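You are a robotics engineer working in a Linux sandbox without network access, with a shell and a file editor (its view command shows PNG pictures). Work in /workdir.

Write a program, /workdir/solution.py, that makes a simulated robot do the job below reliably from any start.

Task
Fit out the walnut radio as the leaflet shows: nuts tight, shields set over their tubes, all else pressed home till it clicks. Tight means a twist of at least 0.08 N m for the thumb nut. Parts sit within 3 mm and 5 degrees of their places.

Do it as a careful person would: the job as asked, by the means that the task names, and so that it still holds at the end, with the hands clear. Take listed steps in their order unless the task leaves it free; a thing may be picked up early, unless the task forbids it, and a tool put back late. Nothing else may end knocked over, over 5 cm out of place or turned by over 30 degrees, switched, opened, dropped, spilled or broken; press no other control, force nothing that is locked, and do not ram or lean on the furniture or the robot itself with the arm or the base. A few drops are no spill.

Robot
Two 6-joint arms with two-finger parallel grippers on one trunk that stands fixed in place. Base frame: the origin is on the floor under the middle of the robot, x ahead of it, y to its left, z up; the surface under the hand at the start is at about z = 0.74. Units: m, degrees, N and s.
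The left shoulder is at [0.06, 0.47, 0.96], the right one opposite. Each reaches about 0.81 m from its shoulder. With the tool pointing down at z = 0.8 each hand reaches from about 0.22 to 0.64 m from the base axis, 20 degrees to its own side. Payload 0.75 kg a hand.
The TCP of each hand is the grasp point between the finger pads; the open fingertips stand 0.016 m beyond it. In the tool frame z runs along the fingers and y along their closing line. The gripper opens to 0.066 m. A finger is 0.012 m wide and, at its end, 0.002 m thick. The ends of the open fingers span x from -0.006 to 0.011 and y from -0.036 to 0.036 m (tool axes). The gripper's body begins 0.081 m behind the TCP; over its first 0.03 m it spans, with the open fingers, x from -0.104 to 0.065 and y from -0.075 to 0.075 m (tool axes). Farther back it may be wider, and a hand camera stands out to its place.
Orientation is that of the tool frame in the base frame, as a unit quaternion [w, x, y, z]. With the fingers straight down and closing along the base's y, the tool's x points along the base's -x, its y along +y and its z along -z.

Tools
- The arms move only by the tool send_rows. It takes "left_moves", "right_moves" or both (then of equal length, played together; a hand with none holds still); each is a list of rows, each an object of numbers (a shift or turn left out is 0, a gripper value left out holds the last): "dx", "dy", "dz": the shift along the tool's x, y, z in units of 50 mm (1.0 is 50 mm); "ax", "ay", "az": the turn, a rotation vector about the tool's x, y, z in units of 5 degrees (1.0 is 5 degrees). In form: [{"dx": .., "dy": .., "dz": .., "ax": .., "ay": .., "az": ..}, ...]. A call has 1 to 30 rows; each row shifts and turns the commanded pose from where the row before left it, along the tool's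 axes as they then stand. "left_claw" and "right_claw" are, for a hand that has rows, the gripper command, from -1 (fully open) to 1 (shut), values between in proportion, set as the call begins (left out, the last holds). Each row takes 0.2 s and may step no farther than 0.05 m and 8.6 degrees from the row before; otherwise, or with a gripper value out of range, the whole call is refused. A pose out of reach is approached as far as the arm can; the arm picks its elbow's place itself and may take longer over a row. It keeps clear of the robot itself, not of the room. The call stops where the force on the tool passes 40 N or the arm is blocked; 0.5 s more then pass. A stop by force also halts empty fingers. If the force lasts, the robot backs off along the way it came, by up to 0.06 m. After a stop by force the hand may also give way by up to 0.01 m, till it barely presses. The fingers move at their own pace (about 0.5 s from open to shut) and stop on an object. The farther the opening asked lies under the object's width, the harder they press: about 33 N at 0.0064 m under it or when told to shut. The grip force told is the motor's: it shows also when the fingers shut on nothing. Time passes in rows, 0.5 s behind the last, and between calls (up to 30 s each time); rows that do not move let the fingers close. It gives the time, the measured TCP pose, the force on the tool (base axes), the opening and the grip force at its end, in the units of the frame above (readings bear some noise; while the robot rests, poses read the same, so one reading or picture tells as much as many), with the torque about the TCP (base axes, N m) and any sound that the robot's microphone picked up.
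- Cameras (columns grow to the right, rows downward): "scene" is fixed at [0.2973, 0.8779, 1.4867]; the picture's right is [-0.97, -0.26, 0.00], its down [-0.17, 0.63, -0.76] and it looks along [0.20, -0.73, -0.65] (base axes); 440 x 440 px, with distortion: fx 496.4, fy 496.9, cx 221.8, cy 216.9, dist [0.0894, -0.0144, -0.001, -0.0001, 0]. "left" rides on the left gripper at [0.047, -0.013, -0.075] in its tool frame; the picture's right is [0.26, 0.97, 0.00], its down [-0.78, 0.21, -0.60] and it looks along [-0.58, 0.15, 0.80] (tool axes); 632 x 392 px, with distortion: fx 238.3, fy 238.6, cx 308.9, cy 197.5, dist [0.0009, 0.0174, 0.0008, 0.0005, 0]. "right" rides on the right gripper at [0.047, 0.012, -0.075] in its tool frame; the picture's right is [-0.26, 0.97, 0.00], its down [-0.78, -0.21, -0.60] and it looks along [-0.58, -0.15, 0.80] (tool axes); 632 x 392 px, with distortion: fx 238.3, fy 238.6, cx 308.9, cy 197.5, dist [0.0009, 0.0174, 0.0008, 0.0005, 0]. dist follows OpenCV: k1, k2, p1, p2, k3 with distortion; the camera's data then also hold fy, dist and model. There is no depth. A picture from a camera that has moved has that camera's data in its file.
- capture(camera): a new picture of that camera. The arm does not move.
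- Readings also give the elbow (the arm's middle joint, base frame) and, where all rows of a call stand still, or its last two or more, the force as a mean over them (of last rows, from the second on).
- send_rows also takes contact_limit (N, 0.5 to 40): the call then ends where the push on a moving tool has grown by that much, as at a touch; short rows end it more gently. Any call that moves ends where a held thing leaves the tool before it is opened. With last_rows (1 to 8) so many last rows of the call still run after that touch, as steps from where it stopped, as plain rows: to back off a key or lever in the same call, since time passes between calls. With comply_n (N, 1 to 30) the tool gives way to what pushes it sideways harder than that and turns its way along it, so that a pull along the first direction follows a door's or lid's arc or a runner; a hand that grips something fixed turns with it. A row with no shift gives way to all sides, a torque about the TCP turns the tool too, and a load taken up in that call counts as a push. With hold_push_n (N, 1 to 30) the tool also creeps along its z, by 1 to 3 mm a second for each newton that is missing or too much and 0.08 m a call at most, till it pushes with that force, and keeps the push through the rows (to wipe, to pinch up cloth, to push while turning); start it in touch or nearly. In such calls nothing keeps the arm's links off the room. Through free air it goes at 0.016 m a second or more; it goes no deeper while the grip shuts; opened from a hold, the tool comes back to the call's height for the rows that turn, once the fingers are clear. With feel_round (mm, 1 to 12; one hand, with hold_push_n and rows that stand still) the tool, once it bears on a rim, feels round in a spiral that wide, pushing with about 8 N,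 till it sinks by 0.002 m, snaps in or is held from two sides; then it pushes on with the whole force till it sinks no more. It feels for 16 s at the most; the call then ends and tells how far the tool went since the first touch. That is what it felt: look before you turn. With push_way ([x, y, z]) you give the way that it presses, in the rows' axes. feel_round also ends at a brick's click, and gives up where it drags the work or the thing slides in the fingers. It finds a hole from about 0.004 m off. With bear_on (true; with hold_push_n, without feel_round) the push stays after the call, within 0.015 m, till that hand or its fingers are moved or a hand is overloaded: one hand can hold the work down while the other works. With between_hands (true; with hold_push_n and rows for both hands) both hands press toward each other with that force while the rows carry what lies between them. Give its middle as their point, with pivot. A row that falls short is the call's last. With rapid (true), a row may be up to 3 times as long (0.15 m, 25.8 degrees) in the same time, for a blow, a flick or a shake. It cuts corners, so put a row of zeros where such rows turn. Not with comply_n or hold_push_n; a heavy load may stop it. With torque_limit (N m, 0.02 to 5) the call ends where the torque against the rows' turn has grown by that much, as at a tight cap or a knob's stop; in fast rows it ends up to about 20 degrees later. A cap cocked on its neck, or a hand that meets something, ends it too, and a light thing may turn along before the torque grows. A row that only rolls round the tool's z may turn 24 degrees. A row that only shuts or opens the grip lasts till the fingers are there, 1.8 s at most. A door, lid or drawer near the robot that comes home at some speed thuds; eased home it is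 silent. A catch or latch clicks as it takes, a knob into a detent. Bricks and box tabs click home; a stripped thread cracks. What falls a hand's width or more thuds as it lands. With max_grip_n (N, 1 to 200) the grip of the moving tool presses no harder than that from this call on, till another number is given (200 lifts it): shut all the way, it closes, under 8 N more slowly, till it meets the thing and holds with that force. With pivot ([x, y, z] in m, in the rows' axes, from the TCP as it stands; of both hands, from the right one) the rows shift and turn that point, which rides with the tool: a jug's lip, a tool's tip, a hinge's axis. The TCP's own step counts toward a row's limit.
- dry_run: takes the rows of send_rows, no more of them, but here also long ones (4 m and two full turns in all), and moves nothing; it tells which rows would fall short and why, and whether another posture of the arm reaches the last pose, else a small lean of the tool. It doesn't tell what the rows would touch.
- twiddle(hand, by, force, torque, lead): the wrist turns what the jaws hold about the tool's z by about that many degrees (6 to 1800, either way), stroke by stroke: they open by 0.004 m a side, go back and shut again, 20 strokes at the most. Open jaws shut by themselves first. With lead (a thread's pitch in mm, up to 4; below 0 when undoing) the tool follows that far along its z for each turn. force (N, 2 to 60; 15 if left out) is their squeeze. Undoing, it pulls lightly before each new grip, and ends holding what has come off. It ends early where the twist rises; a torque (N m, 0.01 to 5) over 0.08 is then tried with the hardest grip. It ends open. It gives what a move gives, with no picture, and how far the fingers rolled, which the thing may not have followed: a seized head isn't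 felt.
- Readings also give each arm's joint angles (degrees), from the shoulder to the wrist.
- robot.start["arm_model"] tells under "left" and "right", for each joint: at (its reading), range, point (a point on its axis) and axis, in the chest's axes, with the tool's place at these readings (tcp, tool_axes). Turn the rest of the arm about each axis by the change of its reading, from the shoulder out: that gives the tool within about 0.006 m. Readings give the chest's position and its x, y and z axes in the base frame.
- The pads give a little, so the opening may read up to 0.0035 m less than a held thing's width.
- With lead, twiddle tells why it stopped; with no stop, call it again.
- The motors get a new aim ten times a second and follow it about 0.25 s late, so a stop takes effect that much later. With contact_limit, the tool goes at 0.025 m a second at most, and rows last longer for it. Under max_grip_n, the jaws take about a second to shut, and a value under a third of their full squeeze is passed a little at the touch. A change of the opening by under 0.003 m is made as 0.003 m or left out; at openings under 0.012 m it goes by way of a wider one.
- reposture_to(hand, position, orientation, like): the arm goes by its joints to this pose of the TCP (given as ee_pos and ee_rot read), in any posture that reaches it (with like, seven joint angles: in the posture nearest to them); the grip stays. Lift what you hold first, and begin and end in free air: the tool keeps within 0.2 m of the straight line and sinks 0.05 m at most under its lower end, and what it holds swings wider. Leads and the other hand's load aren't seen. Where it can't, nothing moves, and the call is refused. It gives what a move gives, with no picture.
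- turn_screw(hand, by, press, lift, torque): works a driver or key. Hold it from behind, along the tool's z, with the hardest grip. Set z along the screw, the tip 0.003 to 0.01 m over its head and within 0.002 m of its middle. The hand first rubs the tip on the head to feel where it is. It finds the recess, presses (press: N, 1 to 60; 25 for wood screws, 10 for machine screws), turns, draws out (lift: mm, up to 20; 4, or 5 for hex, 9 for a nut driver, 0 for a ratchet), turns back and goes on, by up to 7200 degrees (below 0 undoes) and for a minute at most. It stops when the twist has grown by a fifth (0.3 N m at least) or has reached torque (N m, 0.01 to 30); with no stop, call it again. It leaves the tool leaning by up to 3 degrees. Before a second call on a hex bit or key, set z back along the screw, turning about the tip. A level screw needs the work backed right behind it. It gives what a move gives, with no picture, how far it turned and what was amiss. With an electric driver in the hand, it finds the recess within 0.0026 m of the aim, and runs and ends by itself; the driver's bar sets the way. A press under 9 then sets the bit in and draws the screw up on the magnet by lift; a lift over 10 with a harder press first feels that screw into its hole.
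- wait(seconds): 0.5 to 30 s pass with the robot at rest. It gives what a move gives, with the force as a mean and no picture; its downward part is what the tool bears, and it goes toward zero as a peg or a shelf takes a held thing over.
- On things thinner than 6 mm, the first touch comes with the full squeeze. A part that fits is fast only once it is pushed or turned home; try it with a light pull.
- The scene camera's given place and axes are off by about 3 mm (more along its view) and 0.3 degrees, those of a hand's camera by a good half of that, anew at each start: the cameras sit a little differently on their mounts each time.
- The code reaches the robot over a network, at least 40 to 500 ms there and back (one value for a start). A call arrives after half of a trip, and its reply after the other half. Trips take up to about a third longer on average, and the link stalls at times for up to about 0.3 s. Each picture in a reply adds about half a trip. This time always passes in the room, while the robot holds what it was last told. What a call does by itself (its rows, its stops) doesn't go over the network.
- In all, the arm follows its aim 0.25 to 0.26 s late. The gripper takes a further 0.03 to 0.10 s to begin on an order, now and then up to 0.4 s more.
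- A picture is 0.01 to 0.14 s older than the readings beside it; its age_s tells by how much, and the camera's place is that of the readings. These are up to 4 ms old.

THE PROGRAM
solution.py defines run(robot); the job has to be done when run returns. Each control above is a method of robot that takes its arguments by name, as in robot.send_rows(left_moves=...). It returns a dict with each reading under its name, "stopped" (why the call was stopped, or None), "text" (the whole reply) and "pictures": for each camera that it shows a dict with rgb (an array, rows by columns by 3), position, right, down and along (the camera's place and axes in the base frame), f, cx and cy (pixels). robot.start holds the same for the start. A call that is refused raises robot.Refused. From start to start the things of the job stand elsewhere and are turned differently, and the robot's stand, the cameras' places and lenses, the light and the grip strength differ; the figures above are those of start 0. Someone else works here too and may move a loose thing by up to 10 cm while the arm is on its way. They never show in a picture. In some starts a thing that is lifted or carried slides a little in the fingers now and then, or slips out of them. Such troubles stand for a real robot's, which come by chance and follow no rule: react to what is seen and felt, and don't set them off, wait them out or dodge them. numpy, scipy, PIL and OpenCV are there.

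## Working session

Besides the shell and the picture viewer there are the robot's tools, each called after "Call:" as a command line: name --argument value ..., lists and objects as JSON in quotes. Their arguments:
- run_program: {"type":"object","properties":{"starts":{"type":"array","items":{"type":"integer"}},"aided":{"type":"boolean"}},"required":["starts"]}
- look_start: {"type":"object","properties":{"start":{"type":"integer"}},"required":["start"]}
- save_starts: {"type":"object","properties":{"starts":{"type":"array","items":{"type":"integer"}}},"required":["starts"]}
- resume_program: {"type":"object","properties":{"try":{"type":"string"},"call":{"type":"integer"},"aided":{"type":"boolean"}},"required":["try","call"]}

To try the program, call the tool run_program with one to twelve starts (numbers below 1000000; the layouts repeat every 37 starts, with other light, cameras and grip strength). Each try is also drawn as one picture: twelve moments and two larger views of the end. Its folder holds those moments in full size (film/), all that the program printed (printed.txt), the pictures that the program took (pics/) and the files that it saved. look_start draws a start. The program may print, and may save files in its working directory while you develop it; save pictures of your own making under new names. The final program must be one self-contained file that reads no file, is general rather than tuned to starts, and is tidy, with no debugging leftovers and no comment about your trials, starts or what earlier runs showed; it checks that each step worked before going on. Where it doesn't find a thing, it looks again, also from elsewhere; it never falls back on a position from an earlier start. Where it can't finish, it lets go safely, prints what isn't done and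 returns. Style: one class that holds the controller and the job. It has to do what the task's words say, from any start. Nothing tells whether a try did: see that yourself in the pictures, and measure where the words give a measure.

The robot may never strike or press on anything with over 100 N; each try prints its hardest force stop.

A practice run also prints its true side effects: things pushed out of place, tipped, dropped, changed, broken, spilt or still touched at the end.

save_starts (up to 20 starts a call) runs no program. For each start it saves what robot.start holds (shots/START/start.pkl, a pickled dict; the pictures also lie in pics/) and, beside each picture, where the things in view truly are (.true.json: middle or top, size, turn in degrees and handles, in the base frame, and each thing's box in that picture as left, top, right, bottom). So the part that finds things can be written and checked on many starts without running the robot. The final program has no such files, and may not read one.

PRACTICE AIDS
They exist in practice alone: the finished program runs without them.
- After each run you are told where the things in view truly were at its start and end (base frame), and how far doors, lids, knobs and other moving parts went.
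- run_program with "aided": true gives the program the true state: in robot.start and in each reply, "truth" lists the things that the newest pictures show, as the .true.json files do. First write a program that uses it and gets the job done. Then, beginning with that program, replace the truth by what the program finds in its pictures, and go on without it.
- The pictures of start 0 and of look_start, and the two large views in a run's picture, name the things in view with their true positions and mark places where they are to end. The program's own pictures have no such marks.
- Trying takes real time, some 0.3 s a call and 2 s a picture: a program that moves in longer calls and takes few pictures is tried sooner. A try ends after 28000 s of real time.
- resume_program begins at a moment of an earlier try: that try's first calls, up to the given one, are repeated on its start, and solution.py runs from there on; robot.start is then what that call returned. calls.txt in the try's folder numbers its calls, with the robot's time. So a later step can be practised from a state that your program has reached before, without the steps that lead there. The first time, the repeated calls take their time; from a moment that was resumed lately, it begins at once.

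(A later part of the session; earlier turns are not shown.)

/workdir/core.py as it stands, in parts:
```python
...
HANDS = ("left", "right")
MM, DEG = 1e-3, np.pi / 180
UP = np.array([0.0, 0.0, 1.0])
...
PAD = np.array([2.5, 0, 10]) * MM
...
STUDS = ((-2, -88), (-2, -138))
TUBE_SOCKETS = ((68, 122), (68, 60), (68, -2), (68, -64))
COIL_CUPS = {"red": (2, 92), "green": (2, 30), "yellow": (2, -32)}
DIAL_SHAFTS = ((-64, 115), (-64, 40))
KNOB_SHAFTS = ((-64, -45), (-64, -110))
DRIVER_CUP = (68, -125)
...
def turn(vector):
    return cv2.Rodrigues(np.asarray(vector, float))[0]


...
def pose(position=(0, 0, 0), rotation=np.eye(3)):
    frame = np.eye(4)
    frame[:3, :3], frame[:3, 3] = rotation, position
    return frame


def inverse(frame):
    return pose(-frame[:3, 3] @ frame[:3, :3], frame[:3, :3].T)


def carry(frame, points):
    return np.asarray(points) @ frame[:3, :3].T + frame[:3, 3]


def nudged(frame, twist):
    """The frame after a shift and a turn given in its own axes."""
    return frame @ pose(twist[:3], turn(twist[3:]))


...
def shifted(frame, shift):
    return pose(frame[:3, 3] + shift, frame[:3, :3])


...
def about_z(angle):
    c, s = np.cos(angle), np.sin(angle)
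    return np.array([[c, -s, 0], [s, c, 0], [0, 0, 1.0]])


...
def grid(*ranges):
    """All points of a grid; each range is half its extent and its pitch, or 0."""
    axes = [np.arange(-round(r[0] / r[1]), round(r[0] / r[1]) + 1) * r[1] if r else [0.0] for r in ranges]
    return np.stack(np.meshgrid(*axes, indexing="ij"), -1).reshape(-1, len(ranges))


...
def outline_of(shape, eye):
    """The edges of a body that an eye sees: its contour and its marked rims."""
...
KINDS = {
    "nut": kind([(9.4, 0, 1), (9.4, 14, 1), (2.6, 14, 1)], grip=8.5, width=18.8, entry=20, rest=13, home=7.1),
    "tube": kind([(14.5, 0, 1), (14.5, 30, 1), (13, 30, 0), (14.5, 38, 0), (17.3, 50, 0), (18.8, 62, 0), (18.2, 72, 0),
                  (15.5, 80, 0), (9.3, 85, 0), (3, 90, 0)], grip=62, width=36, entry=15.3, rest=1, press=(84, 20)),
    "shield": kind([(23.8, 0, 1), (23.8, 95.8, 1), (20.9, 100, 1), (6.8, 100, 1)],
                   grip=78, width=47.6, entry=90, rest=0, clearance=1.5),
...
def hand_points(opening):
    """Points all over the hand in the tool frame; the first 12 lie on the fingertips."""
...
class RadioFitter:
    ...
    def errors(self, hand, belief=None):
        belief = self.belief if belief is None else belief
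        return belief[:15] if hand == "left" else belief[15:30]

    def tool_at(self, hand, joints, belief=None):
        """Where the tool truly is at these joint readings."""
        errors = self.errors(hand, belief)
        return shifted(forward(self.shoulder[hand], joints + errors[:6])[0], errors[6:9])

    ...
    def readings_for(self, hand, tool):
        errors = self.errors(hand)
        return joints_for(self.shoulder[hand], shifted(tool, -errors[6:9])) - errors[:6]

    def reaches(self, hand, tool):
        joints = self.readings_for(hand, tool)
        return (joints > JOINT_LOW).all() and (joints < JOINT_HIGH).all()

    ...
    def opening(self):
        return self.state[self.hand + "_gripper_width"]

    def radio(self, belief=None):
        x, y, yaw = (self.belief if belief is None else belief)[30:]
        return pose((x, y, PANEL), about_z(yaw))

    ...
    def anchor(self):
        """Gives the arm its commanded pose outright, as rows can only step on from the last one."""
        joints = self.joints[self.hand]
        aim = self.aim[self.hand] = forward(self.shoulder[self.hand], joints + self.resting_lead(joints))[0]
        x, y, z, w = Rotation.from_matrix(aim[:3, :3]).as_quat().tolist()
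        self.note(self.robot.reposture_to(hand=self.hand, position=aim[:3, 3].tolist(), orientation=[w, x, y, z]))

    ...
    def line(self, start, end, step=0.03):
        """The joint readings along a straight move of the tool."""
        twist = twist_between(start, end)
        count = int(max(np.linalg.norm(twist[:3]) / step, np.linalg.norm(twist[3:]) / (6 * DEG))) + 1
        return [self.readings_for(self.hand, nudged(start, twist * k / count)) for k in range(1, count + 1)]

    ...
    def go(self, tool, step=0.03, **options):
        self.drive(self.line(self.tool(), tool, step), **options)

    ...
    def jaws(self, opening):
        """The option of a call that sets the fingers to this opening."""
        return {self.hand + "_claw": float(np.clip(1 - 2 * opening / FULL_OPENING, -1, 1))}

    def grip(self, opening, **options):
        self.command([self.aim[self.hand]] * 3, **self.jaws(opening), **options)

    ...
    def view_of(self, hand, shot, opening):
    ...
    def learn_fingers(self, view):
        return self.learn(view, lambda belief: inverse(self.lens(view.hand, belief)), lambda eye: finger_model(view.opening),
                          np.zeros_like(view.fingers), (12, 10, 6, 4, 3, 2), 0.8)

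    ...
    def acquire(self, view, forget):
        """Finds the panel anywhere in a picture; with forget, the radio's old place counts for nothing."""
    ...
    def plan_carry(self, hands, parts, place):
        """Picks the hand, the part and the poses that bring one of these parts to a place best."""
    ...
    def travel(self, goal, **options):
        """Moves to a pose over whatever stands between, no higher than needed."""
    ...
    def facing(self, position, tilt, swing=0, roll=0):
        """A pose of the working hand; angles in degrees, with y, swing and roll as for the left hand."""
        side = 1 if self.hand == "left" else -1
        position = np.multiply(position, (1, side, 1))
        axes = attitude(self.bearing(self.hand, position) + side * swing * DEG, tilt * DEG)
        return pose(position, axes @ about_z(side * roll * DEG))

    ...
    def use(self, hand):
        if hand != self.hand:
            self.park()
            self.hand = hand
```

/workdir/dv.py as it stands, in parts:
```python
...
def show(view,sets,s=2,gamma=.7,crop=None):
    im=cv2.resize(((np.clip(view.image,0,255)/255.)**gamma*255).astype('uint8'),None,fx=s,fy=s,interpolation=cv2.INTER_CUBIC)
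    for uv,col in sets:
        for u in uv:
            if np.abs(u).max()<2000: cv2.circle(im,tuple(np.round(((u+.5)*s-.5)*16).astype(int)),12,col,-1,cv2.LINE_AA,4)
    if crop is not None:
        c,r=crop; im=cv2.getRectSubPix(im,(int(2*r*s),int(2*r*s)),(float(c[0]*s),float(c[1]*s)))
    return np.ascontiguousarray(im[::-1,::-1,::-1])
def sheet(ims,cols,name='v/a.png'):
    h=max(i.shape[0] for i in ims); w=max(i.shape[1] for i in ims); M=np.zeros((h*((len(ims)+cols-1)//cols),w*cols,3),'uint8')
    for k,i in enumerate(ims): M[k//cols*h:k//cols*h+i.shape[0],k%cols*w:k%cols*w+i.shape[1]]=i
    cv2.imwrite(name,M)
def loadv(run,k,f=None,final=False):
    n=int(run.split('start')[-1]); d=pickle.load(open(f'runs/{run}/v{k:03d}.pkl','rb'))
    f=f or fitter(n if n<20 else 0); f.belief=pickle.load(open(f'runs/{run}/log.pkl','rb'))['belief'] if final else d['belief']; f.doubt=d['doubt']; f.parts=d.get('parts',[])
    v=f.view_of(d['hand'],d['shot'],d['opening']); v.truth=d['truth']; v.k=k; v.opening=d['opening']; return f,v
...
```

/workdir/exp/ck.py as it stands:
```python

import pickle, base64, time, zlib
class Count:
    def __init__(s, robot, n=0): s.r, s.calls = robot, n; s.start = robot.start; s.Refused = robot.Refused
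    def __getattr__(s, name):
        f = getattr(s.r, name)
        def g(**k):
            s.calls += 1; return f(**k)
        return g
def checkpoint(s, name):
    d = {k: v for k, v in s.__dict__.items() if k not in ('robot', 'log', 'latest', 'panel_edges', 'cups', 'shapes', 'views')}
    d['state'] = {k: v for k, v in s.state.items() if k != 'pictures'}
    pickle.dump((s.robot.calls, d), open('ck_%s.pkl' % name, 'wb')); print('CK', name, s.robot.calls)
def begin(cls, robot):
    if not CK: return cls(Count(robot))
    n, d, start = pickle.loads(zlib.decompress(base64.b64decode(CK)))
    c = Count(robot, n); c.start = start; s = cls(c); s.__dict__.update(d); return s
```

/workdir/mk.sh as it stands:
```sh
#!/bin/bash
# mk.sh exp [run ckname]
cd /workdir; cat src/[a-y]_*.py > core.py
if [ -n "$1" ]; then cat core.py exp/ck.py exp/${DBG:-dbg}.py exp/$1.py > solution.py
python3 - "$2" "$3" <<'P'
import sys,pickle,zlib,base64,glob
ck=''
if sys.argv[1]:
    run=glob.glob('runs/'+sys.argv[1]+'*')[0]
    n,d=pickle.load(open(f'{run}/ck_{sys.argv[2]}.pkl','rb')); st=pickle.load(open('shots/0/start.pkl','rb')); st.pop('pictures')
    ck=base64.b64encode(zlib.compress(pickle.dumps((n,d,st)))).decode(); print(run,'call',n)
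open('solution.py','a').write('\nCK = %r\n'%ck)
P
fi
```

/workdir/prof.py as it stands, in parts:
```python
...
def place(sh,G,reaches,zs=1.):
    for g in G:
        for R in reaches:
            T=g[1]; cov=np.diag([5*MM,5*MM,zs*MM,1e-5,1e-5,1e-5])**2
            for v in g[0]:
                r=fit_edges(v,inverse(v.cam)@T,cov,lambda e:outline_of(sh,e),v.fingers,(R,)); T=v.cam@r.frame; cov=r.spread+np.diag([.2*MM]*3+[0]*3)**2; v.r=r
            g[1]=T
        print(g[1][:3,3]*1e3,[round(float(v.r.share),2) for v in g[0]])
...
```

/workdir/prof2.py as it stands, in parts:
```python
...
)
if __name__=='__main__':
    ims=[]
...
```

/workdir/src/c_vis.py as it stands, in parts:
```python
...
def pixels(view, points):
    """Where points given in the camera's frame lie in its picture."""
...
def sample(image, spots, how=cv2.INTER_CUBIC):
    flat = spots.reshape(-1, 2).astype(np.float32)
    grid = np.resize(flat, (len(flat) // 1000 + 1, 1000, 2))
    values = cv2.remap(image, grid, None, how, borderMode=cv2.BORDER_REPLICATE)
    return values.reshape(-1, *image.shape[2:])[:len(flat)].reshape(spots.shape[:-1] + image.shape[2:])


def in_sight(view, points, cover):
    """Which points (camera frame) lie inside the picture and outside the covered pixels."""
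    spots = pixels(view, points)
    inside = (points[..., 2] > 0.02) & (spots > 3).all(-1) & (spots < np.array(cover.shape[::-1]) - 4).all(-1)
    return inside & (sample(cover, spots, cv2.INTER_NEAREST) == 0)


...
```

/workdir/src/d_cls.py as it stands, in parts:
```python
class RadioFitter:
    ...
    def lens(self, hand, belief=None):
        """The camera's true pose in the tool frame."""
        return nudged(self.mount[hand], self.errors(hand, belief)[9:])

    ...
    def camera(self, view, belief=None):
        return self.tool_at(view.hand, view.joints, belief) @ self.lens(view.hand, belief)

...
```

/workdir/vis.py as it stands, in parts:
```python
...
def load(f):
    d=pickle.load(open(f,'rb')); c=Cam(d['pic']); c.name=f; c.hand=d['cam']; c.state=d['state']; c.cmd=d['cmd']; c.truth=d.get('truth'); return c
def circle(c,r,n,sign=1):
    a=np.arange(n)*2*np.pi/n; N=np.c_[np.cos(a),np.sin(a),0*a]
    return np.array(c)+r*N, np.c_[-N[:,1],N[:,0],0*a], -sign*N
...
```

```bash
cd /workdir; sed -i 's/meshbox/meshgrid/' src/c_xkinds.py; cat > src/g_job.py <<'E'

    # ------------------------------------------------------------ handling one part

    def measure_standing(self, part, reach):
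        """Looks for a part that stands within reach of where it is thought to be."""
        fit = self.sight(self.look(), part, part.frame, [part.frame], grid((reach, MM), (reach, MM), (2 * MM, 2 * MM)),
                         [reach, reach, 2.5 * MM, 0.3 * DEG, 0.3 * DEG, 1e-4])
        if fit.share < 0.4:
            raise RuntimeError("it isn't where it was seen")
        part.frame = fit.frame

    def measure_load(self, view, slide=1.5 * MM):
        """Measures how the load sits in the fingers; it may have slid or swung between them."""
        part, tool = self.load, self.tool_at(view.hand, view.joints)
        frame, pads = tool @ part.held, pose(PAD)
        guesses = [tool @ nudged(pads, (0, 0, 0, 0, swing, 0)) @ inverse(pads) @ part.held
                   for swing in grid((slide / MM * DEG, 3 * DEG))[:, 0]]
        fit = self.sight(view, part, frame, guesses, grid((slide, MM), 0, (slide, MM)) @ tool[:3, :3].T,
                         [slide, slide, slide, slide / MM * DEG, slide / MM * DEG, 1e-4])
        if fit.share > 0.4:
            part.held = inverse(tool) @ fit.frame
        return fit

    def take(self, part, tool):
        """Picks a part up; tool is the pose that grips it where it is now thought to stand."""
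        kind = part.kind
        offset = tool[:3, 3] - carry(part.frame, kind.grip * UP)
        above = kind.shape.height - kind.grip + 0.025

        def over(height):
            return pose(carry(part.frame, kind.grip * UP) + offset + height * UP, tool[:3, :3])

        self.travel(over(above), **self.jaws(kind.width + 0.016))
        self.measure_standing(part, 0.016)
        self.go(over(above - 0.017), 0.01)
        self.measure_standing(part, 0.005)
        self.go(over(4 * MM), 0.006)
        self.settle(over(0), PAD, 1.3 * MM, 1.5 * MM)
        self.grip(0, max_grip_n=200)
        if abs(self.opening() - kind.width) > 4 * MM:
            raise RuntimeError("the fingers didn't close on it")
        held = inverse(self.tool()) @ part.frame
        part.held, self.load = shifted(held, (0, -carry(held, kind.grip * UP)[1], 0)), part
        self.go(shifted(self.tool(), (above + 0.005) * UP), 0.008)
        self.measure_load(self.look(), 3 * MM)

    def over_place(self, axes, at, height):
        """The tool's pose near these axes that holds the load upright at this height over a place."""
        held = self.load.held
        axes = turn(np.cross(axes @ held[:3, 2], UP)) @ axes
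        return pose(carry(self.radio(), (*at, height)) - axes @ held[:3, 3], axes)

    def load_on_panel(self):
        return carry(inverse(self.radio()) @ self.tool(), self.load.held[:3, 3])

    def set_in(self, axes, at):
        """Steers the load over its place and lowers it in. If it lands on the rim, it is lifted and tried again."""
        kind = self.load.kind
        self.travel(self.over_place(axes, at, kind.entry + 0.03))
        for height in (0.014, 0.006):
            view = self.look()
            self.measure_load(view, 5 * MM)
            self.learn_panel(view, (8, 5, 3, 2))
            self.go(self.over_place(axes, at, kind.entry + height), 0.006)
        for attempt in range(8):
            view = self.look()
            self.measure_load(view)
            self.learn_panel(view)
            aside = at + 0.6 * MM * np.sqrt(attempt) * about_z(2.4 * attempt)[:2, 0]
            self.settle(self.over_place(axes, aside, kind.entry + 2.5 * MM), self.load.held[:3, 3], kind.clearance, 2 * MM)
            self.follow(self.line(self.tool(), self.over_place(axes, aside, kind.rest), 2 * MM), push=2)
            if self.load_on_panel()[2] < kind.rest + 2.5 * MM:
                return
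            self.go(self.over_place(axes, at, kind.entry + 5 * MM), 4 * MM)
        raise RuntimeError("it won't go into its place")

    def let_go(self):
        """Takes the strain off the load, opens the fingers and lifts them clear."""
        part = self.load
        self.follow([self.joints[self.hand]])
        part.frame, self.load = self.tool() @ part.held, None
        self.grip(part.kind.width + 0.012)
        self.go(shifted(self.tool(), (part.kind.shape.height - part.kind.grip + 0.02) * UP), 0.008)
E
cat > exp/dbg.py <<'E'

np.set_printoptions(precision=1, suppress=True, linewidth=200)
class Dbg(RadioFitter):
    quiet = False
    def __init__(s, robot):
        s.things = {}; s.n = 0
        super().__init__(robot); s.see(robot.start)
    def p(s, *a):
        print('%4d' % s.robot.calls, *a)
    def see(s, r):
        t = r.get('truth') or []
        if isinstance(t, dict): t = t.get('things', sum([v if isinstance(v, list) else v.get('things', []) for v in t.values()], []))
        s.latest = t
        for x in t: s.things[(x['name'], tuple(np.round(x['centre'], 2)))] = x
    def look(s):
        r = s.robot.capture(camera=s.hand); shot = r['pictures'][s.hand]; s.see(r)
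        view = s.view_of(s.hand, shot, s.opening()); s.n += 1; view.n = s.n
        ps = [(p.name, p.frame, getattr(p, 'held', None) if p is s.load else None) for p in s.parts]
        pickle.dump(dict(hand=s.hand, shot=shot, opening=s.opening(), belief=s.belief, doubt=s.doubt, truth=s.latest, ps=ps), open('v%03d.pkl' % s.n, 'wb'))
        return view
    def ft(s): h = s.hand; return 'F%s T%.2f w%.1f g%.0f' % (np.round(s.state[h + '_ft_force']).astype(int), s.state[h + '_wrist_torque'][2], s.opening() * 1e3, s.state[h + '_finger_force'])
    def note(s, r):
        super().note(r)
        extra = [l for l in r['text'].split('\n') if not l.startswith(('t:', 'left_', 'right_', 'chest', 'stops so far')) and 'joints allow' not in l]
        if extra: s.p('>>', ' | '.join(extra)[:200])
    def sight(s, view, part, frame, *a):
        r = super().sight(view, part, frame, *a); d = inverse(frame) @ r.frame
        s.p(' sight v%d' % view.n, part.name, 'held' if part is s.load else '', 'score %.2f share %.2f n%d' % (r.score, r.share, r.count), 'moved', (r.frame - frame)[:3, 3] * 1e3, 'lean', np.degrees(r.frame[:2, 2]))
        return r
    def learn_panel(s, view, *a):
        T = inverse(s.radio()) @ s.tool_at(view.hand, view.joints); r = super().learn_panel(view, *a)
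        s.p(' panel v%d' % view.n, r.good, '%.2f n%d' % (r.share, r.count), 'tool shift', (inverse(s.radio()) @ s.tool_at(view.hand, view.joints) - T)[:3, 3] * 1e3); return r
    def settle(s, tool, point, *a, **k):
        n = s.robot.calls; super().settle(tool, point, *a, **k); s.p(' settled in', s.robot.calls - n, (carry(s.tool(), point) - carry(tool, point)) * 1e3)
    def off(s, at):
        P = inverse(s.radio()) @ s.tool() @ s.load.held
        return np.r_[P[:3, 3] * 1e3 - (*np.multiply(at, 1e3), 0), np.degrees(P[:2, 2])]
    def follow(s, way, push=0., **k):
        r = super().follow(way, push, **k)
        if push and s.load: s.p(' pushed', push, s.off(s.at), s.ft())
        return r
    def set_in(s, axes, at):
        s.at = at; super().set_in(axes, at)
    def setup(s):
        for h in HANDS[::-1]: s.hand = h; s.anchor()
        for h in HANDS[::-1]: s.hand = h; s.go(s.facing((.33, .45, 1.05), 10))
        for h in HANDS:
            s.use(h) if h != 'left' else None
            s.go(s.facing((0.40, 0.14, 1.02), 0, 25))
            r = s.acquire(s.look(), h == 'left')
            c = s.radio()[:3, 3] * (1, 1 if h == 'left' else -1, 1)
            for d, tilt, dyaw, roll in (((-.02, .03, .16), 25, 0, 0), ((-.04, -.0, .15), 20, 45, 0), ((-.0, .1, .15), 10, -25, 0), ((-.08, .06, .11), 20, 10, 0), ((-.05, .05, .18), 25, 10, 30)):
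                T = s.facing(c + d, tilt, dyaw, roll)
                if s.reaches(h, T): s.travel(T); s.learn_panel(s.look(), (10, 8, 5, 3, 2))
            s.travel(s.facing((.40, .55, .95), 0, 0)); r = s.learn_fingers(s.look()); s.p('fingers', r.share, r.count, s.errors(h)[9:12] * 1e3)
    def true_parts(s, extra=()):
        s.parts = []
        for x in s.things.values():
            k = next((k for k in KINDS if x['name'].split()[-1] == k), None)
            if k: s.parts.append(Record(name=k if k != 'coil' else x['name'], kind=KINDS[k], frame=pose((*x['centre'][:2], x['foot_top_z'][0]))))
        for k, p, yaw in extra: s.parts.append(Record(name=k, kind=KINDS[k], frame=pose(p, about_z(yaw * DEG))))
    def bring(s, name, at):
        at = np.array(at) * MM
        loose = [p for p in s.parts if p.name == name and p.frame[2, 3] < .78]
        t = time.process_time(); plan = s.plan_carry(HANDS, loose, carry(s.radio(), (*at, loose[0].kind.home)))
        s.p('PLAN', name, plan.hand, 'cost %.1f' % plan.cost, 'take', s.readings_for(plan.hand, plan.take) / DEG, 'put', s.readings_for(plan.hand, plan.put) / DEG, 'tilt %.0f' % np.degrees(np.arccos(-plan.put[2, 2])), '%.1fs' % (time.process_time() - t))
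        s.use(plan.hand); s.take(plan.part, plan.take); s.set_in(plan.put[:3, :3], at); s.axes = plan.put[:3, :3]
        return plan.part
    def dump(s):
        pickle.dump(dict(belief=s.belief, things=s.things), open('log.pkl', 'wb'))
E
cat > exp/e8.py <<'E'
def press_test(s, part, grip_forces=(8, 14, 20, 26)):
    n = len(s.sounds); q = s.readings_for(s.hand, shifted(s.tool(), -1.5 * MM * UP))
    for f in grip_forces:
        s.follow([q], push=f)
        if 'snap' in s.sounds[n:]: break
    s.let_go(); s.measure_standing(part, .004); s.p('on panel', (inverse(s.radio()) @ part.frame)[:3, 3] * 1e3)
    if 'snap' in s.sounds[n:]: return
    z, w = part.kind.press; top = carry(s.radio(), (*s.at, z)); tip = np.array([5, 0, 16]) * MM
    T = pose(top - s.axes @ tip, s.axes); s.grip(w); s.settle(shifted(T, 5 * MM * UP), tip, MM, 2 * MM); q = s.readings_for(s.hand, T)
    for f in (3, 8, 14, 20, 26, 32, 37):
        st = s.follow([q], push=f); s.p(' top', f, (s.tool() - T)[:3, 3] * 1e3, s.ft())
        if st or 'snap' in s.sounds[n:]: break
    s.follow([s.joints[s.hand]]); s.go(shifted(T, .025 * UP), .008); s.grip(.05); s.measure_standing(part, .004); s.p('on panel', (inverse(s.radio()) @ part.frame)[:3, 3] * 1e3)
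def run(robot):
    s = begin(Dbg, robot); s.setup(); s.true_parts([('driver', (.6006, -.179, .74), 0), ('horn', (.717, -.2116, .746), -88.3)]); checkpoint(s, 'setup')
    for name, at in (('tube', TUBE_SOCKETS[2]), ('green coil', COIL_CUPS['green']), ('dial', DIAL_SHAFTS[1]), ('knob', KNOB_SHAFTS[1]), ('driver', DRIVER_CUP)):
        try: press_test(s, s.bring(name, at))
        except RuntimeError as e:
            s.p('FAIL', e)
            if s.load: s.let_go()
        checkpoint(s, name.split()[-1])
    s.bring('nut', STUDS[1]); checkpoint(s, 'nut')
    s.dump()
E
python3 - <<'E'
s=open('/workdir/dv.py').read()
s=s.replace("f.parts=d.get('parts',[])","f.parts=[Record(name=n,kind=KINDS[n.split()[-1]],frame=F,held=H) for n,F,H in d.get('ps',[])]; f.load=next((p for p in f.parts if p.held is not None),None); f.hand=d['hand']")
open('/workdir/dv.py','w').write(s)
E
./mk.sh e8; python3 -c "
from core import *
print(hand_points(.03).shape)"
```

```text
(1088, 3)
```

Call:
run_program --starts '[1]' --aided true

```text
start 1: the program ran to its end; ended at 509 s after 234 calls; force stops 0; side effects: wireless nut0 is still touched; picture: runs/015_start1/film.png
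truly, at the start (base frame, m): walnut radio middle [0.492, 0.038, 0.78], turned -90.0 degrees; tube shield middle [0.645, 0.237, 0.79], turned -79.0 degrees; tube shield middle [0.647, 0.329, 0.79], turned -114.0 degrees; thumb nut middle [0.584, -0.274, 0.747], turned -112.0 degrees; thumb nut middle [0.614, -0.345, 0.747], turned -61.0 degrees; radio tube middle [0.478, 0.321, 0.791], turned -95.0 degrees; radio tube middle [0.548, 0.316, 0.791], turned -95.0 degrees; radio tube middle [0.473, 0.251, 0.791], turned -95.0 degrees; radio tube middle [0.543, 0.246, 0.791], turned -95.0 degrees; red coil middle [0.694, 0.424, 0.771], turned -78.0 degrees; green coil middle [0.44, 0.41, 0.771], turned -85.0 degrees; yellow coil middle [0.532, 0.484, 0.771], turned -119.0 degrees; tuning dial middle [0.334, -0.133, 0.752], turned -100.0 degrees; tuning dial middle [0.37, -0.268, 0.752], turned -56.0 degrees; small knob middle [0.449, -0.169, 0.752], turned -73.0 degrees; small knob middle [0.524, -0.205, 0.752], turned -118.0 degrees
truly, at the end (base frame, m): walnut radio middle [0.492, 0.038, 0.78], turned -90.0 degrees; tube shield middle [0.645, 0.237, 0.79], turned -79.0 degrees; tube shield middle [0.647, 0.329, 0.79], turned -114.0 degrees; thumb nut middle [0.489, -0.1, 0.82], turned -92.0 degrees; thumb nut middle [0.614, -0.345, 0.747], turned -61.0 degrees; radio tube middle [0.478, 0.321, 0.791], turned -95.0 degrees; radio tube middle [0.548, 0.316, 0.791], turned -95.0 degrees; radio tube middle [0.472, 0.252, 0.791], turned -95.0 degrees; radio tube middle [0.558, 0.037, 0.845], turned -141.0 degrees; red coil middle [0.694, 0.424, 0.771], turned -78.0 degrees; green coil middle [0.492, 0.068, 0.831], turned -119.0 degrees; yellow coil middle [0.532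, 0.484, 0.771], turned -119.0 degrees; tuning dial middle [0.426, 0.078, 0.813], turned -111.0 degrees; tuning dial middle [0.37, -0.268, 0.752], turned -56.0 degrees; small knob middle [0.449, -0.169, 0.752], turned -73.0 degrees; small knob middle [0.429, -0.069, 0.819], turned -106.0 degrees
moved [-0.2 -0.1 -0.2] lean [0.3 0.1]
 175  panel v47 True 0.66 n124 tool shift [-0. -0.  0.]
 181  settled in 6 [0.5 0.4 2.5]
 182  pushed 2 [ 0.5  1.8 10.6 -0.5 -0.6] F[ 1  0 15] T-0.03 w24.4 g31
 183 FAIL it won't go into its place
CK knob 186
 186 PLAN driver right cost 0.9 take [28.1 50.3 66.1  1.6 40.1  4.7] put [37.2 47.6 59.1  1.6 49.9  4.7] tilt 23 0.6s
 188  sight v48 driver  score 0.50 share 0.47 n76 moved [ 0.2 -1.2 -2.4] lean [-0.1 -0.1]
 190  sight v49 driver  score 0.55 share 0.60 n102 moved [-0.8  0.1  1.4] lean [-0.2  0. ]
 193  settled in 2 [-0.6 -1.  -1.2]
 196  sight v50 driver held score 0.59 share 0.63 n72 moved [ 2.3  0.9 -0.9] lean [0.5 0.3]
 198  sight v51 driver held score 0.70 share 0.77 n89 moved [ 0.3 -0.4  0.1] lean [-1.   0.3]
 198  panel v51 True 0.73 n223 tool shift [0.2 0.1 0.3]
 200  sight v52 driver held score 0.65 share 0.75 n86 moved [-0.1  0.1 -0.3] lean [-0. -0.]
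 200  panel v52 True 0.69 n194 tool shift [0.2 0.  0.3]
 202  sight v53 driver held score 0.67 share 0.76 n87 moved [ 0.   0.1 -0.3] lean [-0.3 -0.2]
 202  panel v53 True 0.67 n181 tool shift [ 0.1 -0.   0.2]
 205  settled in 3 [-0.4  0.1 -0.5]
 206  pushed 2 [ 0.3 -0.4  0.2  0.   0.1] F[0 0 3] T-0.02 w26.4 g31
 207  pushed 8 [ 0.7 -0.1 -0.5 -0.1  0. ] F[-3 -2 13] T0.01 w26.4 g31
 208 >> heard: snap
 208  pushed 14 [ 0.5 -0.2 -1.6  0.   0.1] F[ 0  0 19] T-0.05 w26.4 g31
 212  sight v54 driver  score 0.62 share 0.57 n96 moved [-2.  -0.3  1.7] lean [0.  0.3]
 212 on panel [  66.1 -125.8    0.5]
CK driver 212
 212 PLAN nut right cost 0.1 take [20.3 51.8 66.6  1.5 53.3  4.7] put [40.5 46.  63.8  1.5 61.9  4.7] tilt 8 1.8s
 214  sight v55 nut  score 0.71 share 0.97 n87 moved [-4.  -4.1 -0.7] lean [0.1 0.1]
 216  sight v56 nut  score 0.69 share 0.97 n87 moved [0.3 0.2 0.4] lean [0.1 0.1]
 218  settled in 1 [0.7 1.  0.9]
 221  sight v57 nut held score 0.64 share 1.00 n49 moved [-0.1  0.2  0.1] lean [0.8 0.1]
 223  sight v58 nut held score 0.57 share 0.94 n47 moved [-0.5 -0.3  0.8] lean [-0.7 -0.1]
 223  panel v58 True 0.86 n185 tool shift [ 0.1  0.  -0. ]
 225  sight v59 nut held score 0.56 share 0.84 n42 moved [-0.3 -0.1  0.3] lean [ 0.4 -0.3]
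 225  panel v59 True 0.88 n131 tool shift [ 0.1  0.  -0.1]
 227  sight v60 nut held score 0.54 share 0.94 n46 moved [ 0.5  0.2 -0.5] lean [-1.  -0.5]
 227  panel v60 True 0.83 n124 tool shift [ 0.1  0.  -0. ]
 233  settled in 6 [-1.5  0.3 -1.1]
 234  pushed 2 [-0.9 -0.4 13.7  0.2  0.1] F[-5 -4  7] T0.03 w17.8 g31
CK nut 234
```

```bash
cd /workdir; sed -n 1,125p runs/015_start1/printed.txt | grep -v " panel v" | cut -c1-150 | sed 's/score //; s/share //'
```

```text
  18 fingers 1.0 64 [ 0.1 -1.1  0.9]
  31 fingers 1.0 64 [-0.6 -1.1  2.3]
CK setup 31
  31 PLAN tube left cost 5.1 take [-31.6  32.5  96.9  36.4  30.8 -63.4] put [-41.5  49.1  53.8   1.2  47.3   0.4] tilt 30 1.1s
  34  sight v14 tube  0.61 0.57 n90 moved [ 1.4 -3.6  1.2] lean [ 0.1 -0.2]
  36  sight v15 tube  0.59 0.63 n111 moved [ 0.2 -0.  -0.5] lean [ 0.2 -0.1]
  38  settled in 1 [ 0.  -0.4 -0.3]
  41  sight v16 tube held 0.66 0.68 n100 moved [ 0.6  0.6 -0.7] lean [-0.6 -0.8]
  43  sight v17 tube held 0.59 0.58 n83 moved [-0.5  0.1  0.6] lean [-0.3  0. ]
  45  sight v18 tube held 0.53 0.59 n86 moved [-0.1  0.1  0. ] lean [-0.6  0.4]
  47  sight v19 tube held 0.59 0.65 n95 moved [ 0.2 -0.  -0.2] lean [-0.4  0. ]
  53  settled in 6 [-0.2 -0.   0.2]
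  54  pushed 2 [ 1.5 -0.3  2.1 -0.   0. ] F[ 3 -2  9] T0.00 w34.8 g31
  55  pushed 8 [ 2.2 -0.6  1.3 -0.2  0.2] F[-5  5 11] T-0.01 w34.8 g31
  56 >> heard: snap
  56  pushed 14 [ 0.9  0.4  0.6  0.1 -0.3] F[-6  6 16] T0.00 w34.8 g31
  60  sight v20 tube  0.53 0.56 n96 moved [-1.1  0.3  2.2] lean [ 0.  -0.1]
  60 on panel [67.1 -1.2  3. ]
CK tube 60
  60 PLAN green coil left cost 3.7 take [ -9.1  20.5 118.8   1.3  33.3   0.5] put [-43.4  50.8  49.1   1.3  72.7   0.5] tilt 8 0.9s
  63  sight v21 green coil  0.83 0.95 n195 moved [ 2.4 -3.5 -0.4] lean [ 0. -0.]
  65  sight v22 green coil  0.84 0.94 n195 moved [-0.1 -0.1  0.3] lean [0.1 0. ]
  68  settled in 2 [-0.9 -0.4 -0.3]
  71  sight v23 green coil held 0.82 0.96 n146 moved [0.6 0.3 0.1] lean [ 0.3 -0.2]
  73  sight v24 green coil held 0.76 0.82 n124 moved [-0.1  0.2  0.2] lean [-0.2  0. ]
  75  sight v25 green coil held 0.76 0.84 n128 moved [-0.  -0.   0.1] lean [-0.4  0.3]
  77  sight v26 green coil held 0.78 0.82 n124 moved [-0.1  0.   0.1] lean [ 0.1 -0.2]
  79  settled in 2 [0.2 0.3 0.3]
  80  pushed 2 [ 0.9  0.3  1.4 -0.1  0.1] F[1 0 7] T0.01 w32.8 g31
  81  pushed 8 [ 0.9  0.2  1.3 -0.1  0.2] F[-3  4 13] T-0.01 w32.8 g31
  82 >> heard: snap
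  82  pushed 14 [ 1.3  0.6  0.3 -0.2  0.2] F[ 0  0 20] T0.04 w32.8 g32
  86  sight v27 green coil  0.75 0.86 n178 moved [-0.9 -0.5  0.2] lean [0.2 0. ]
  86 on panel [ 2.  30.1  0.7]
CK coil 86
  86 PLAN dial left cost 2.1 take [-65.7  58.   57.1   1.3  35.    0.4] put [-40.9  32.2  94.9 -31.9  32.6  61.9] tilt 30 1.5s
  88  sight v28 dial  0.62 0.79 n89 moved [-1.6 -2.5  0.8] lean [0.1 0. ]
  90  sight v29 dial  0.60 0.77 n85 moved [ 0.1 -0.1 -0.3] lean [0.1 0.1]
  92  settled in 1 [0.3 0.6 0.4]
  95  sight v30 dial held 0.64 0.90 n64 moved [ 0.1 -0.4 -0.3] lean [0.1 0.7]
  97  sight v31 dial held 0.38 0.53 n39 moved [ 0.  -0.1 -2. ] lean [ 0.4 -4. ]
  99  sight v32 dial held 0.38 0.53 n40 moved [-0.1 -0.1 -0.3] lean [ 0.1 -5.5]
 101  sight v33 dial held 0.36 0.40 n30 moved [-0.1  0.1  0.3] lean [0.2 0.3]
 102  settled in 1 [ 0.2  0.6 -1.2]
 103  pushed 2 [ 0.7 -0.2  2.6 -0.1  0. ] F[0 0 5] T-0.11 w28.6 g31
 104  pushed 8 [ 1.1 -0.7  1.  -0.6  0.1] F[ 3 -3  9] T-0.10 w28.6 g31
 105  pushed 14 [ 0.9 -0.7  0.5 -0.   0.1] F[ 2 -4 13] T-0.05 w28.6 g31
 106  pushed 20 [ 0.8 -0.6  0.4 -0.1  0. ] F[ 6 -9  9] T0.15 w28.6 g31
 107 >> heard: snap
 107  pushed 26 [ 1.3 -1.  -1.2 -0.7  0. ] F[ 8 -8 21] T-0.12 w28.6 g31
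 111  sight v34 dial  0.41 0.47 n51 moved [-1.4  5.1  2.7] lean [-1.3  0. ]
 111 on panel [-63.9  43.2   1.5]
CK dial 111
 111 PLAN knob right cost 0.0 take [29.5 51.3 65.9  1.6 62.   4.7] put [46.9 46.3 63.1  1.6 69.8  4.7] tilt 0 1.6s
 114  sight v35 knob  0.57 0.87 n59 moved [-3.  -3.9  0.5] lean [0. 0.]
 116  sight v36 knob  0.65 0.79 n54 moved [-0.   0.3  0. ] lean [0.1 0.1]
 118  settled in 1 [ 0.1 -0.6  1.2]
 121  sight v37 knob held 0.60 0.80 n28 moved [-0.3 -0.1  0.7] lean [1.3 0.2]
 123  sight v38 knob held 0.44 0.88 n29 moved [-0.5 -0.3  1.2] lean [-0.1 -0.3]
 125  sight v39 knob held 0.52 0.88 n29 moved [-0.1 -0.1  0.1] lean [-0.2  0.1]
 127  sight v40 knob held 0.48 0.88 n29 moved [ 0.  -0.  -0.1] lean [ 0.  -0.2]
 129  settled in 2 [ 0.3 -0.3 -0.7]
 130  pushed 2 [ 1.1  1.7  7.7 -0.5 -0.4] F[ 1  1 12] T0.02 w24.6 g32
 132  sight v41 knob held 0.51 0.86 n31 moved [-2.2 -2.   2.8] lean [0.7 0.7]
 135  settled in 3 [0.7 0.2 0.6]
 136  pushed 2 [ 2.7  3.5 13.2 -0.8 -1. ] F[0 0 9] T0.02 w24.6 g31
 138  sight v42 knob held 0.53 0.57 n21 moved [-1.1 -0.8 -0.1] lean [-0.  -0.1]
 142  settled in 4 [0.2 0.  1.8]
 143  pushed 2 [ 0.1  2.  10.6 -0.4 -0.4] F[-1  0 14] T0.00 w24.6 g31
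 145  sight v43 knob held 0.51 0.65 n24 moved [ 0.1 -0.1  0.4] lean [ 0.3 -0.2]
 150  settled in 5 [ 0.4 -0.5  1.2]
 151  pushed 2 [ 1.3  2.9 10.3 -0.2 -0.2] F[-3 -2 14] T0.01 w24.6 g31
 153  sight v44 knob held 0.51 0.59 n22 moved [-0.3  0.2 -0.3] lean [-0.1 -0.7]
 156  settled in 3 [0.2 0.3 1. ]
 157  pushed 2 [ 0.1  2.3 10.2 -0.6 -0.7] F[ 1  4 14] T0.06 w24.4 g31
 159  sight v45 knob held 0.49 0.66 n25 moved [ 0.3 -0.3  0.8] lean [0.5 0.7]
 164  settled in 5 [ 0.6 -0.2  1.1]
 165  pushed 2 [-0.2  1.2 10.8 -0.  -0.2] F[-3 -3 15] T-0.01 w24.6 g31
 167  sight v46 knob held 0.53 0.58 n22 moved [-0.1 -0.2  0.2] lean [0.3 0.5]
 172  settled in 5 [ 0.3 -0.6  0.6]
 173  pushed 2 [ 1.7  3.5 12.2 -0.7 -0.8] F[-3 -2 10] T-0.01 w24.4 g30
 175  sight v47 knob held 0.47 0.37 n14 moved [-0.2 -0.1 -0.2] lean [0.3 0.1]
 181  settled in 6 [0.5 0.4 2.5]
 182  pushed 2 [ 0.5  1.8 10.6 -0.5 -0.6] F[ 1  0 15] T-0.03 w24.4 g31
 183 FAIL it won't go into its place
CK knob 186
 186 PLAN driver right cost 0.9 take [28.1 50.3 66.1  1.6 40.1  4.7] put [37.2 47.6 59.1  1.6 49.9  4.7] tilt 23 0.6s
 188  sight v48 driver  0.50 0.47 n76 moved [ 0.2 -1.2 -2.4] lean [-0.1 -0.1]
 190  sight v49 driver  0.55 0.60 n102 moved [-0.8  0.1  1.4] lean [-0.2  0. ]
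 193  settled in 2 [-0.6 -1.  -1.2]
 196  sight v50 driver held 0.59 0.63 n72 moved [ 2.3  0.9 -0.9] lean [0.5 0.3]
 198  sight v51 driver held 0.70 0.77 n89 moved [ 0.3 -0.4  0.1] lean [-1.   0.3]
 200  sight v52 driver held 0.65 0.75 n86 moved [-0.1  0.1 -0.3] lean [-0. -0.]
```

```bash
cd /workdir; cat > crop.py <<'E'
from dv import *
import sys,glob
def crops(run,ks,r=70,s=2.5,cols=4,name=None):
    run=glob.glob('runs/'+run+'*')[0][5:]; ims=[]
    for k in ks:
        f,v=loadv(run,k); C=inverse(f.camera(v)); sets=[]
        try: g,_=loadv(run,k+1)
        except: g=f
        c=pixels(v,carry(inverse(f.lens(v.hand)),np.array([.0025,0,.02])))
        if f.load is not None:
            p=g.load if g.load is not None else f.load; F=inverse(f.lens(v.hand))@p.held
        else:
            p=min([p for p in g.parts if name in (None,p.name)],key=lambda p:np.linalg.norm(p.frame[:3,3]-f.tool_at(v.hand,v.joints)[:3,3])); F=C@p.frame
        c=pixels(v,carry(F,p.kind.shape.middle)); E=outline_of(p.kind.shape,inverse(F)[:3,3]); H=carry(F,E[:,:3]); sets.append((pixels(v,H[in_sight(v,H,v.fingers)]),(0,255,0)))
        im=show(v,sets,s,gamma=.6,crop=(c,r)); cv2.putText(im,str(k),(3,14),0,.5,(255,255,0)); ims.append(im)
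    sheet(ims,cols)
if __name__=='__main__': crops(sys.argv[1],eval(sys.argv[2]),*[eval(a) for a in sys.argv[3:]])
E
python3 crop.py 015 "[37,38,40,41,42,47,31,33]" 75 2.5
```

```text
(no output)
```

View /workdir/v/a.png

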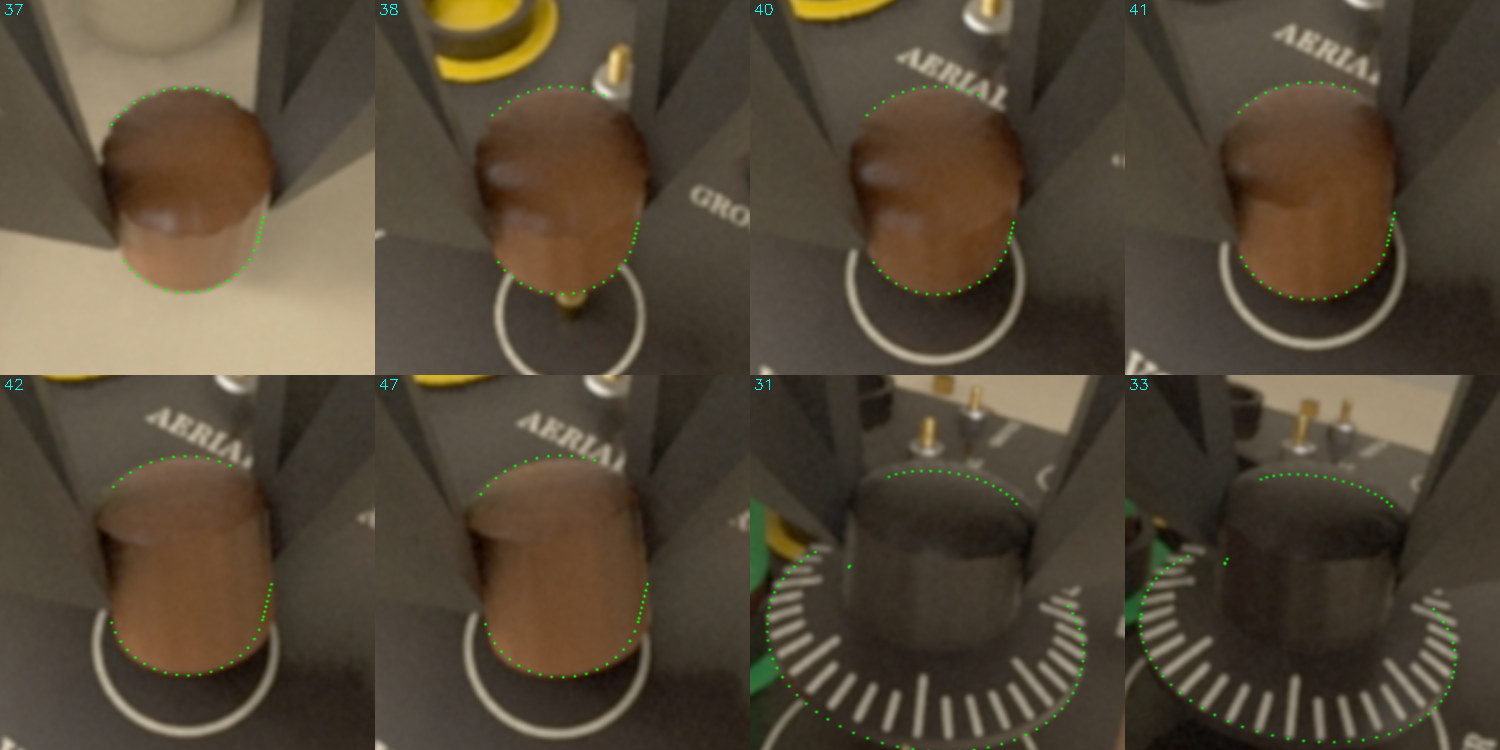

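```bash
cd /workdir; cat > elev.py <<'E'
from dv import *
def elev(f,v,F,half=20,top=30,bot=-8,px=7,gamma=.6,marks=(),F2=None):
    eye=carry(inverse(F),f.camera(v)[:3,3]); a=np.arctan2(eye[1],eye[0]); side=np.array([-np.sin(a),np.cos(a),0])
    X,Z=np.meshgrid(np.arange(-half,half,1/px),np.arange(top,bot,-1/px)); P=(X[...,None]*side+Z[...,None]*UP)*MM
    im=np.ascontiguousarray(((np.clip(sample(v.image,pixels(v,carry(inverse(f.camera(v))@F,P))),0,255)/255)**gamma*255).astype('uint8')[...,::-1])
    for z in range(0,top,5): cv2.line(im,(0,(top-z)*px),(12,(top-z)*px),(255,255,0)); cv2.putText(im,str(z),(14,(top-z)*px+4),0,.35,(255,255,0)); cv2.circle(im,(half*px,(top-z)*px),1,(0,0,255),-1)
    cv2.putText(im,'v%d el %.0f'%(v.k,np.degrees(np.arctan2(eye[2],np.hypot(*eye[:2])))),(40,12),0,.4,(0,255,255))
    return im
if __name__=='__main__':
    ims=[]
    for k,at in ((33,KNOB_SHAFTS[0]),(33,DIAL_SHAFTS[1]),(53,KNOB_SHAFTS[0]),(19,DIAL_SHAFTS[1]),(26,DIAL_SHAFTS[0]),(33,STUDS[0])):
        f,v=loadv('015_start1',k); ims.append(elev(f,v,f.radio()@pose(np.r_[at,0]*MM),half=17))
    for k,at in ((4,DIAL_SHAFTS[0]),(5,DIAL_SHAFTS[0]),(5,DIAL_SHAFTS[1]),(11,KNOB_SHAFTS[0]),(11,KNOB_SHAFTS[1]),(11,STUDS[1])):
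        f,v=loadv('015_start1',k,final=True); ims.append(elev(f,v,f.radio()@pose(np.r_[at,0]*MM),half=17))
    sheet(ims,6)
E
python3 elev.py
```

```text
(no output)
```

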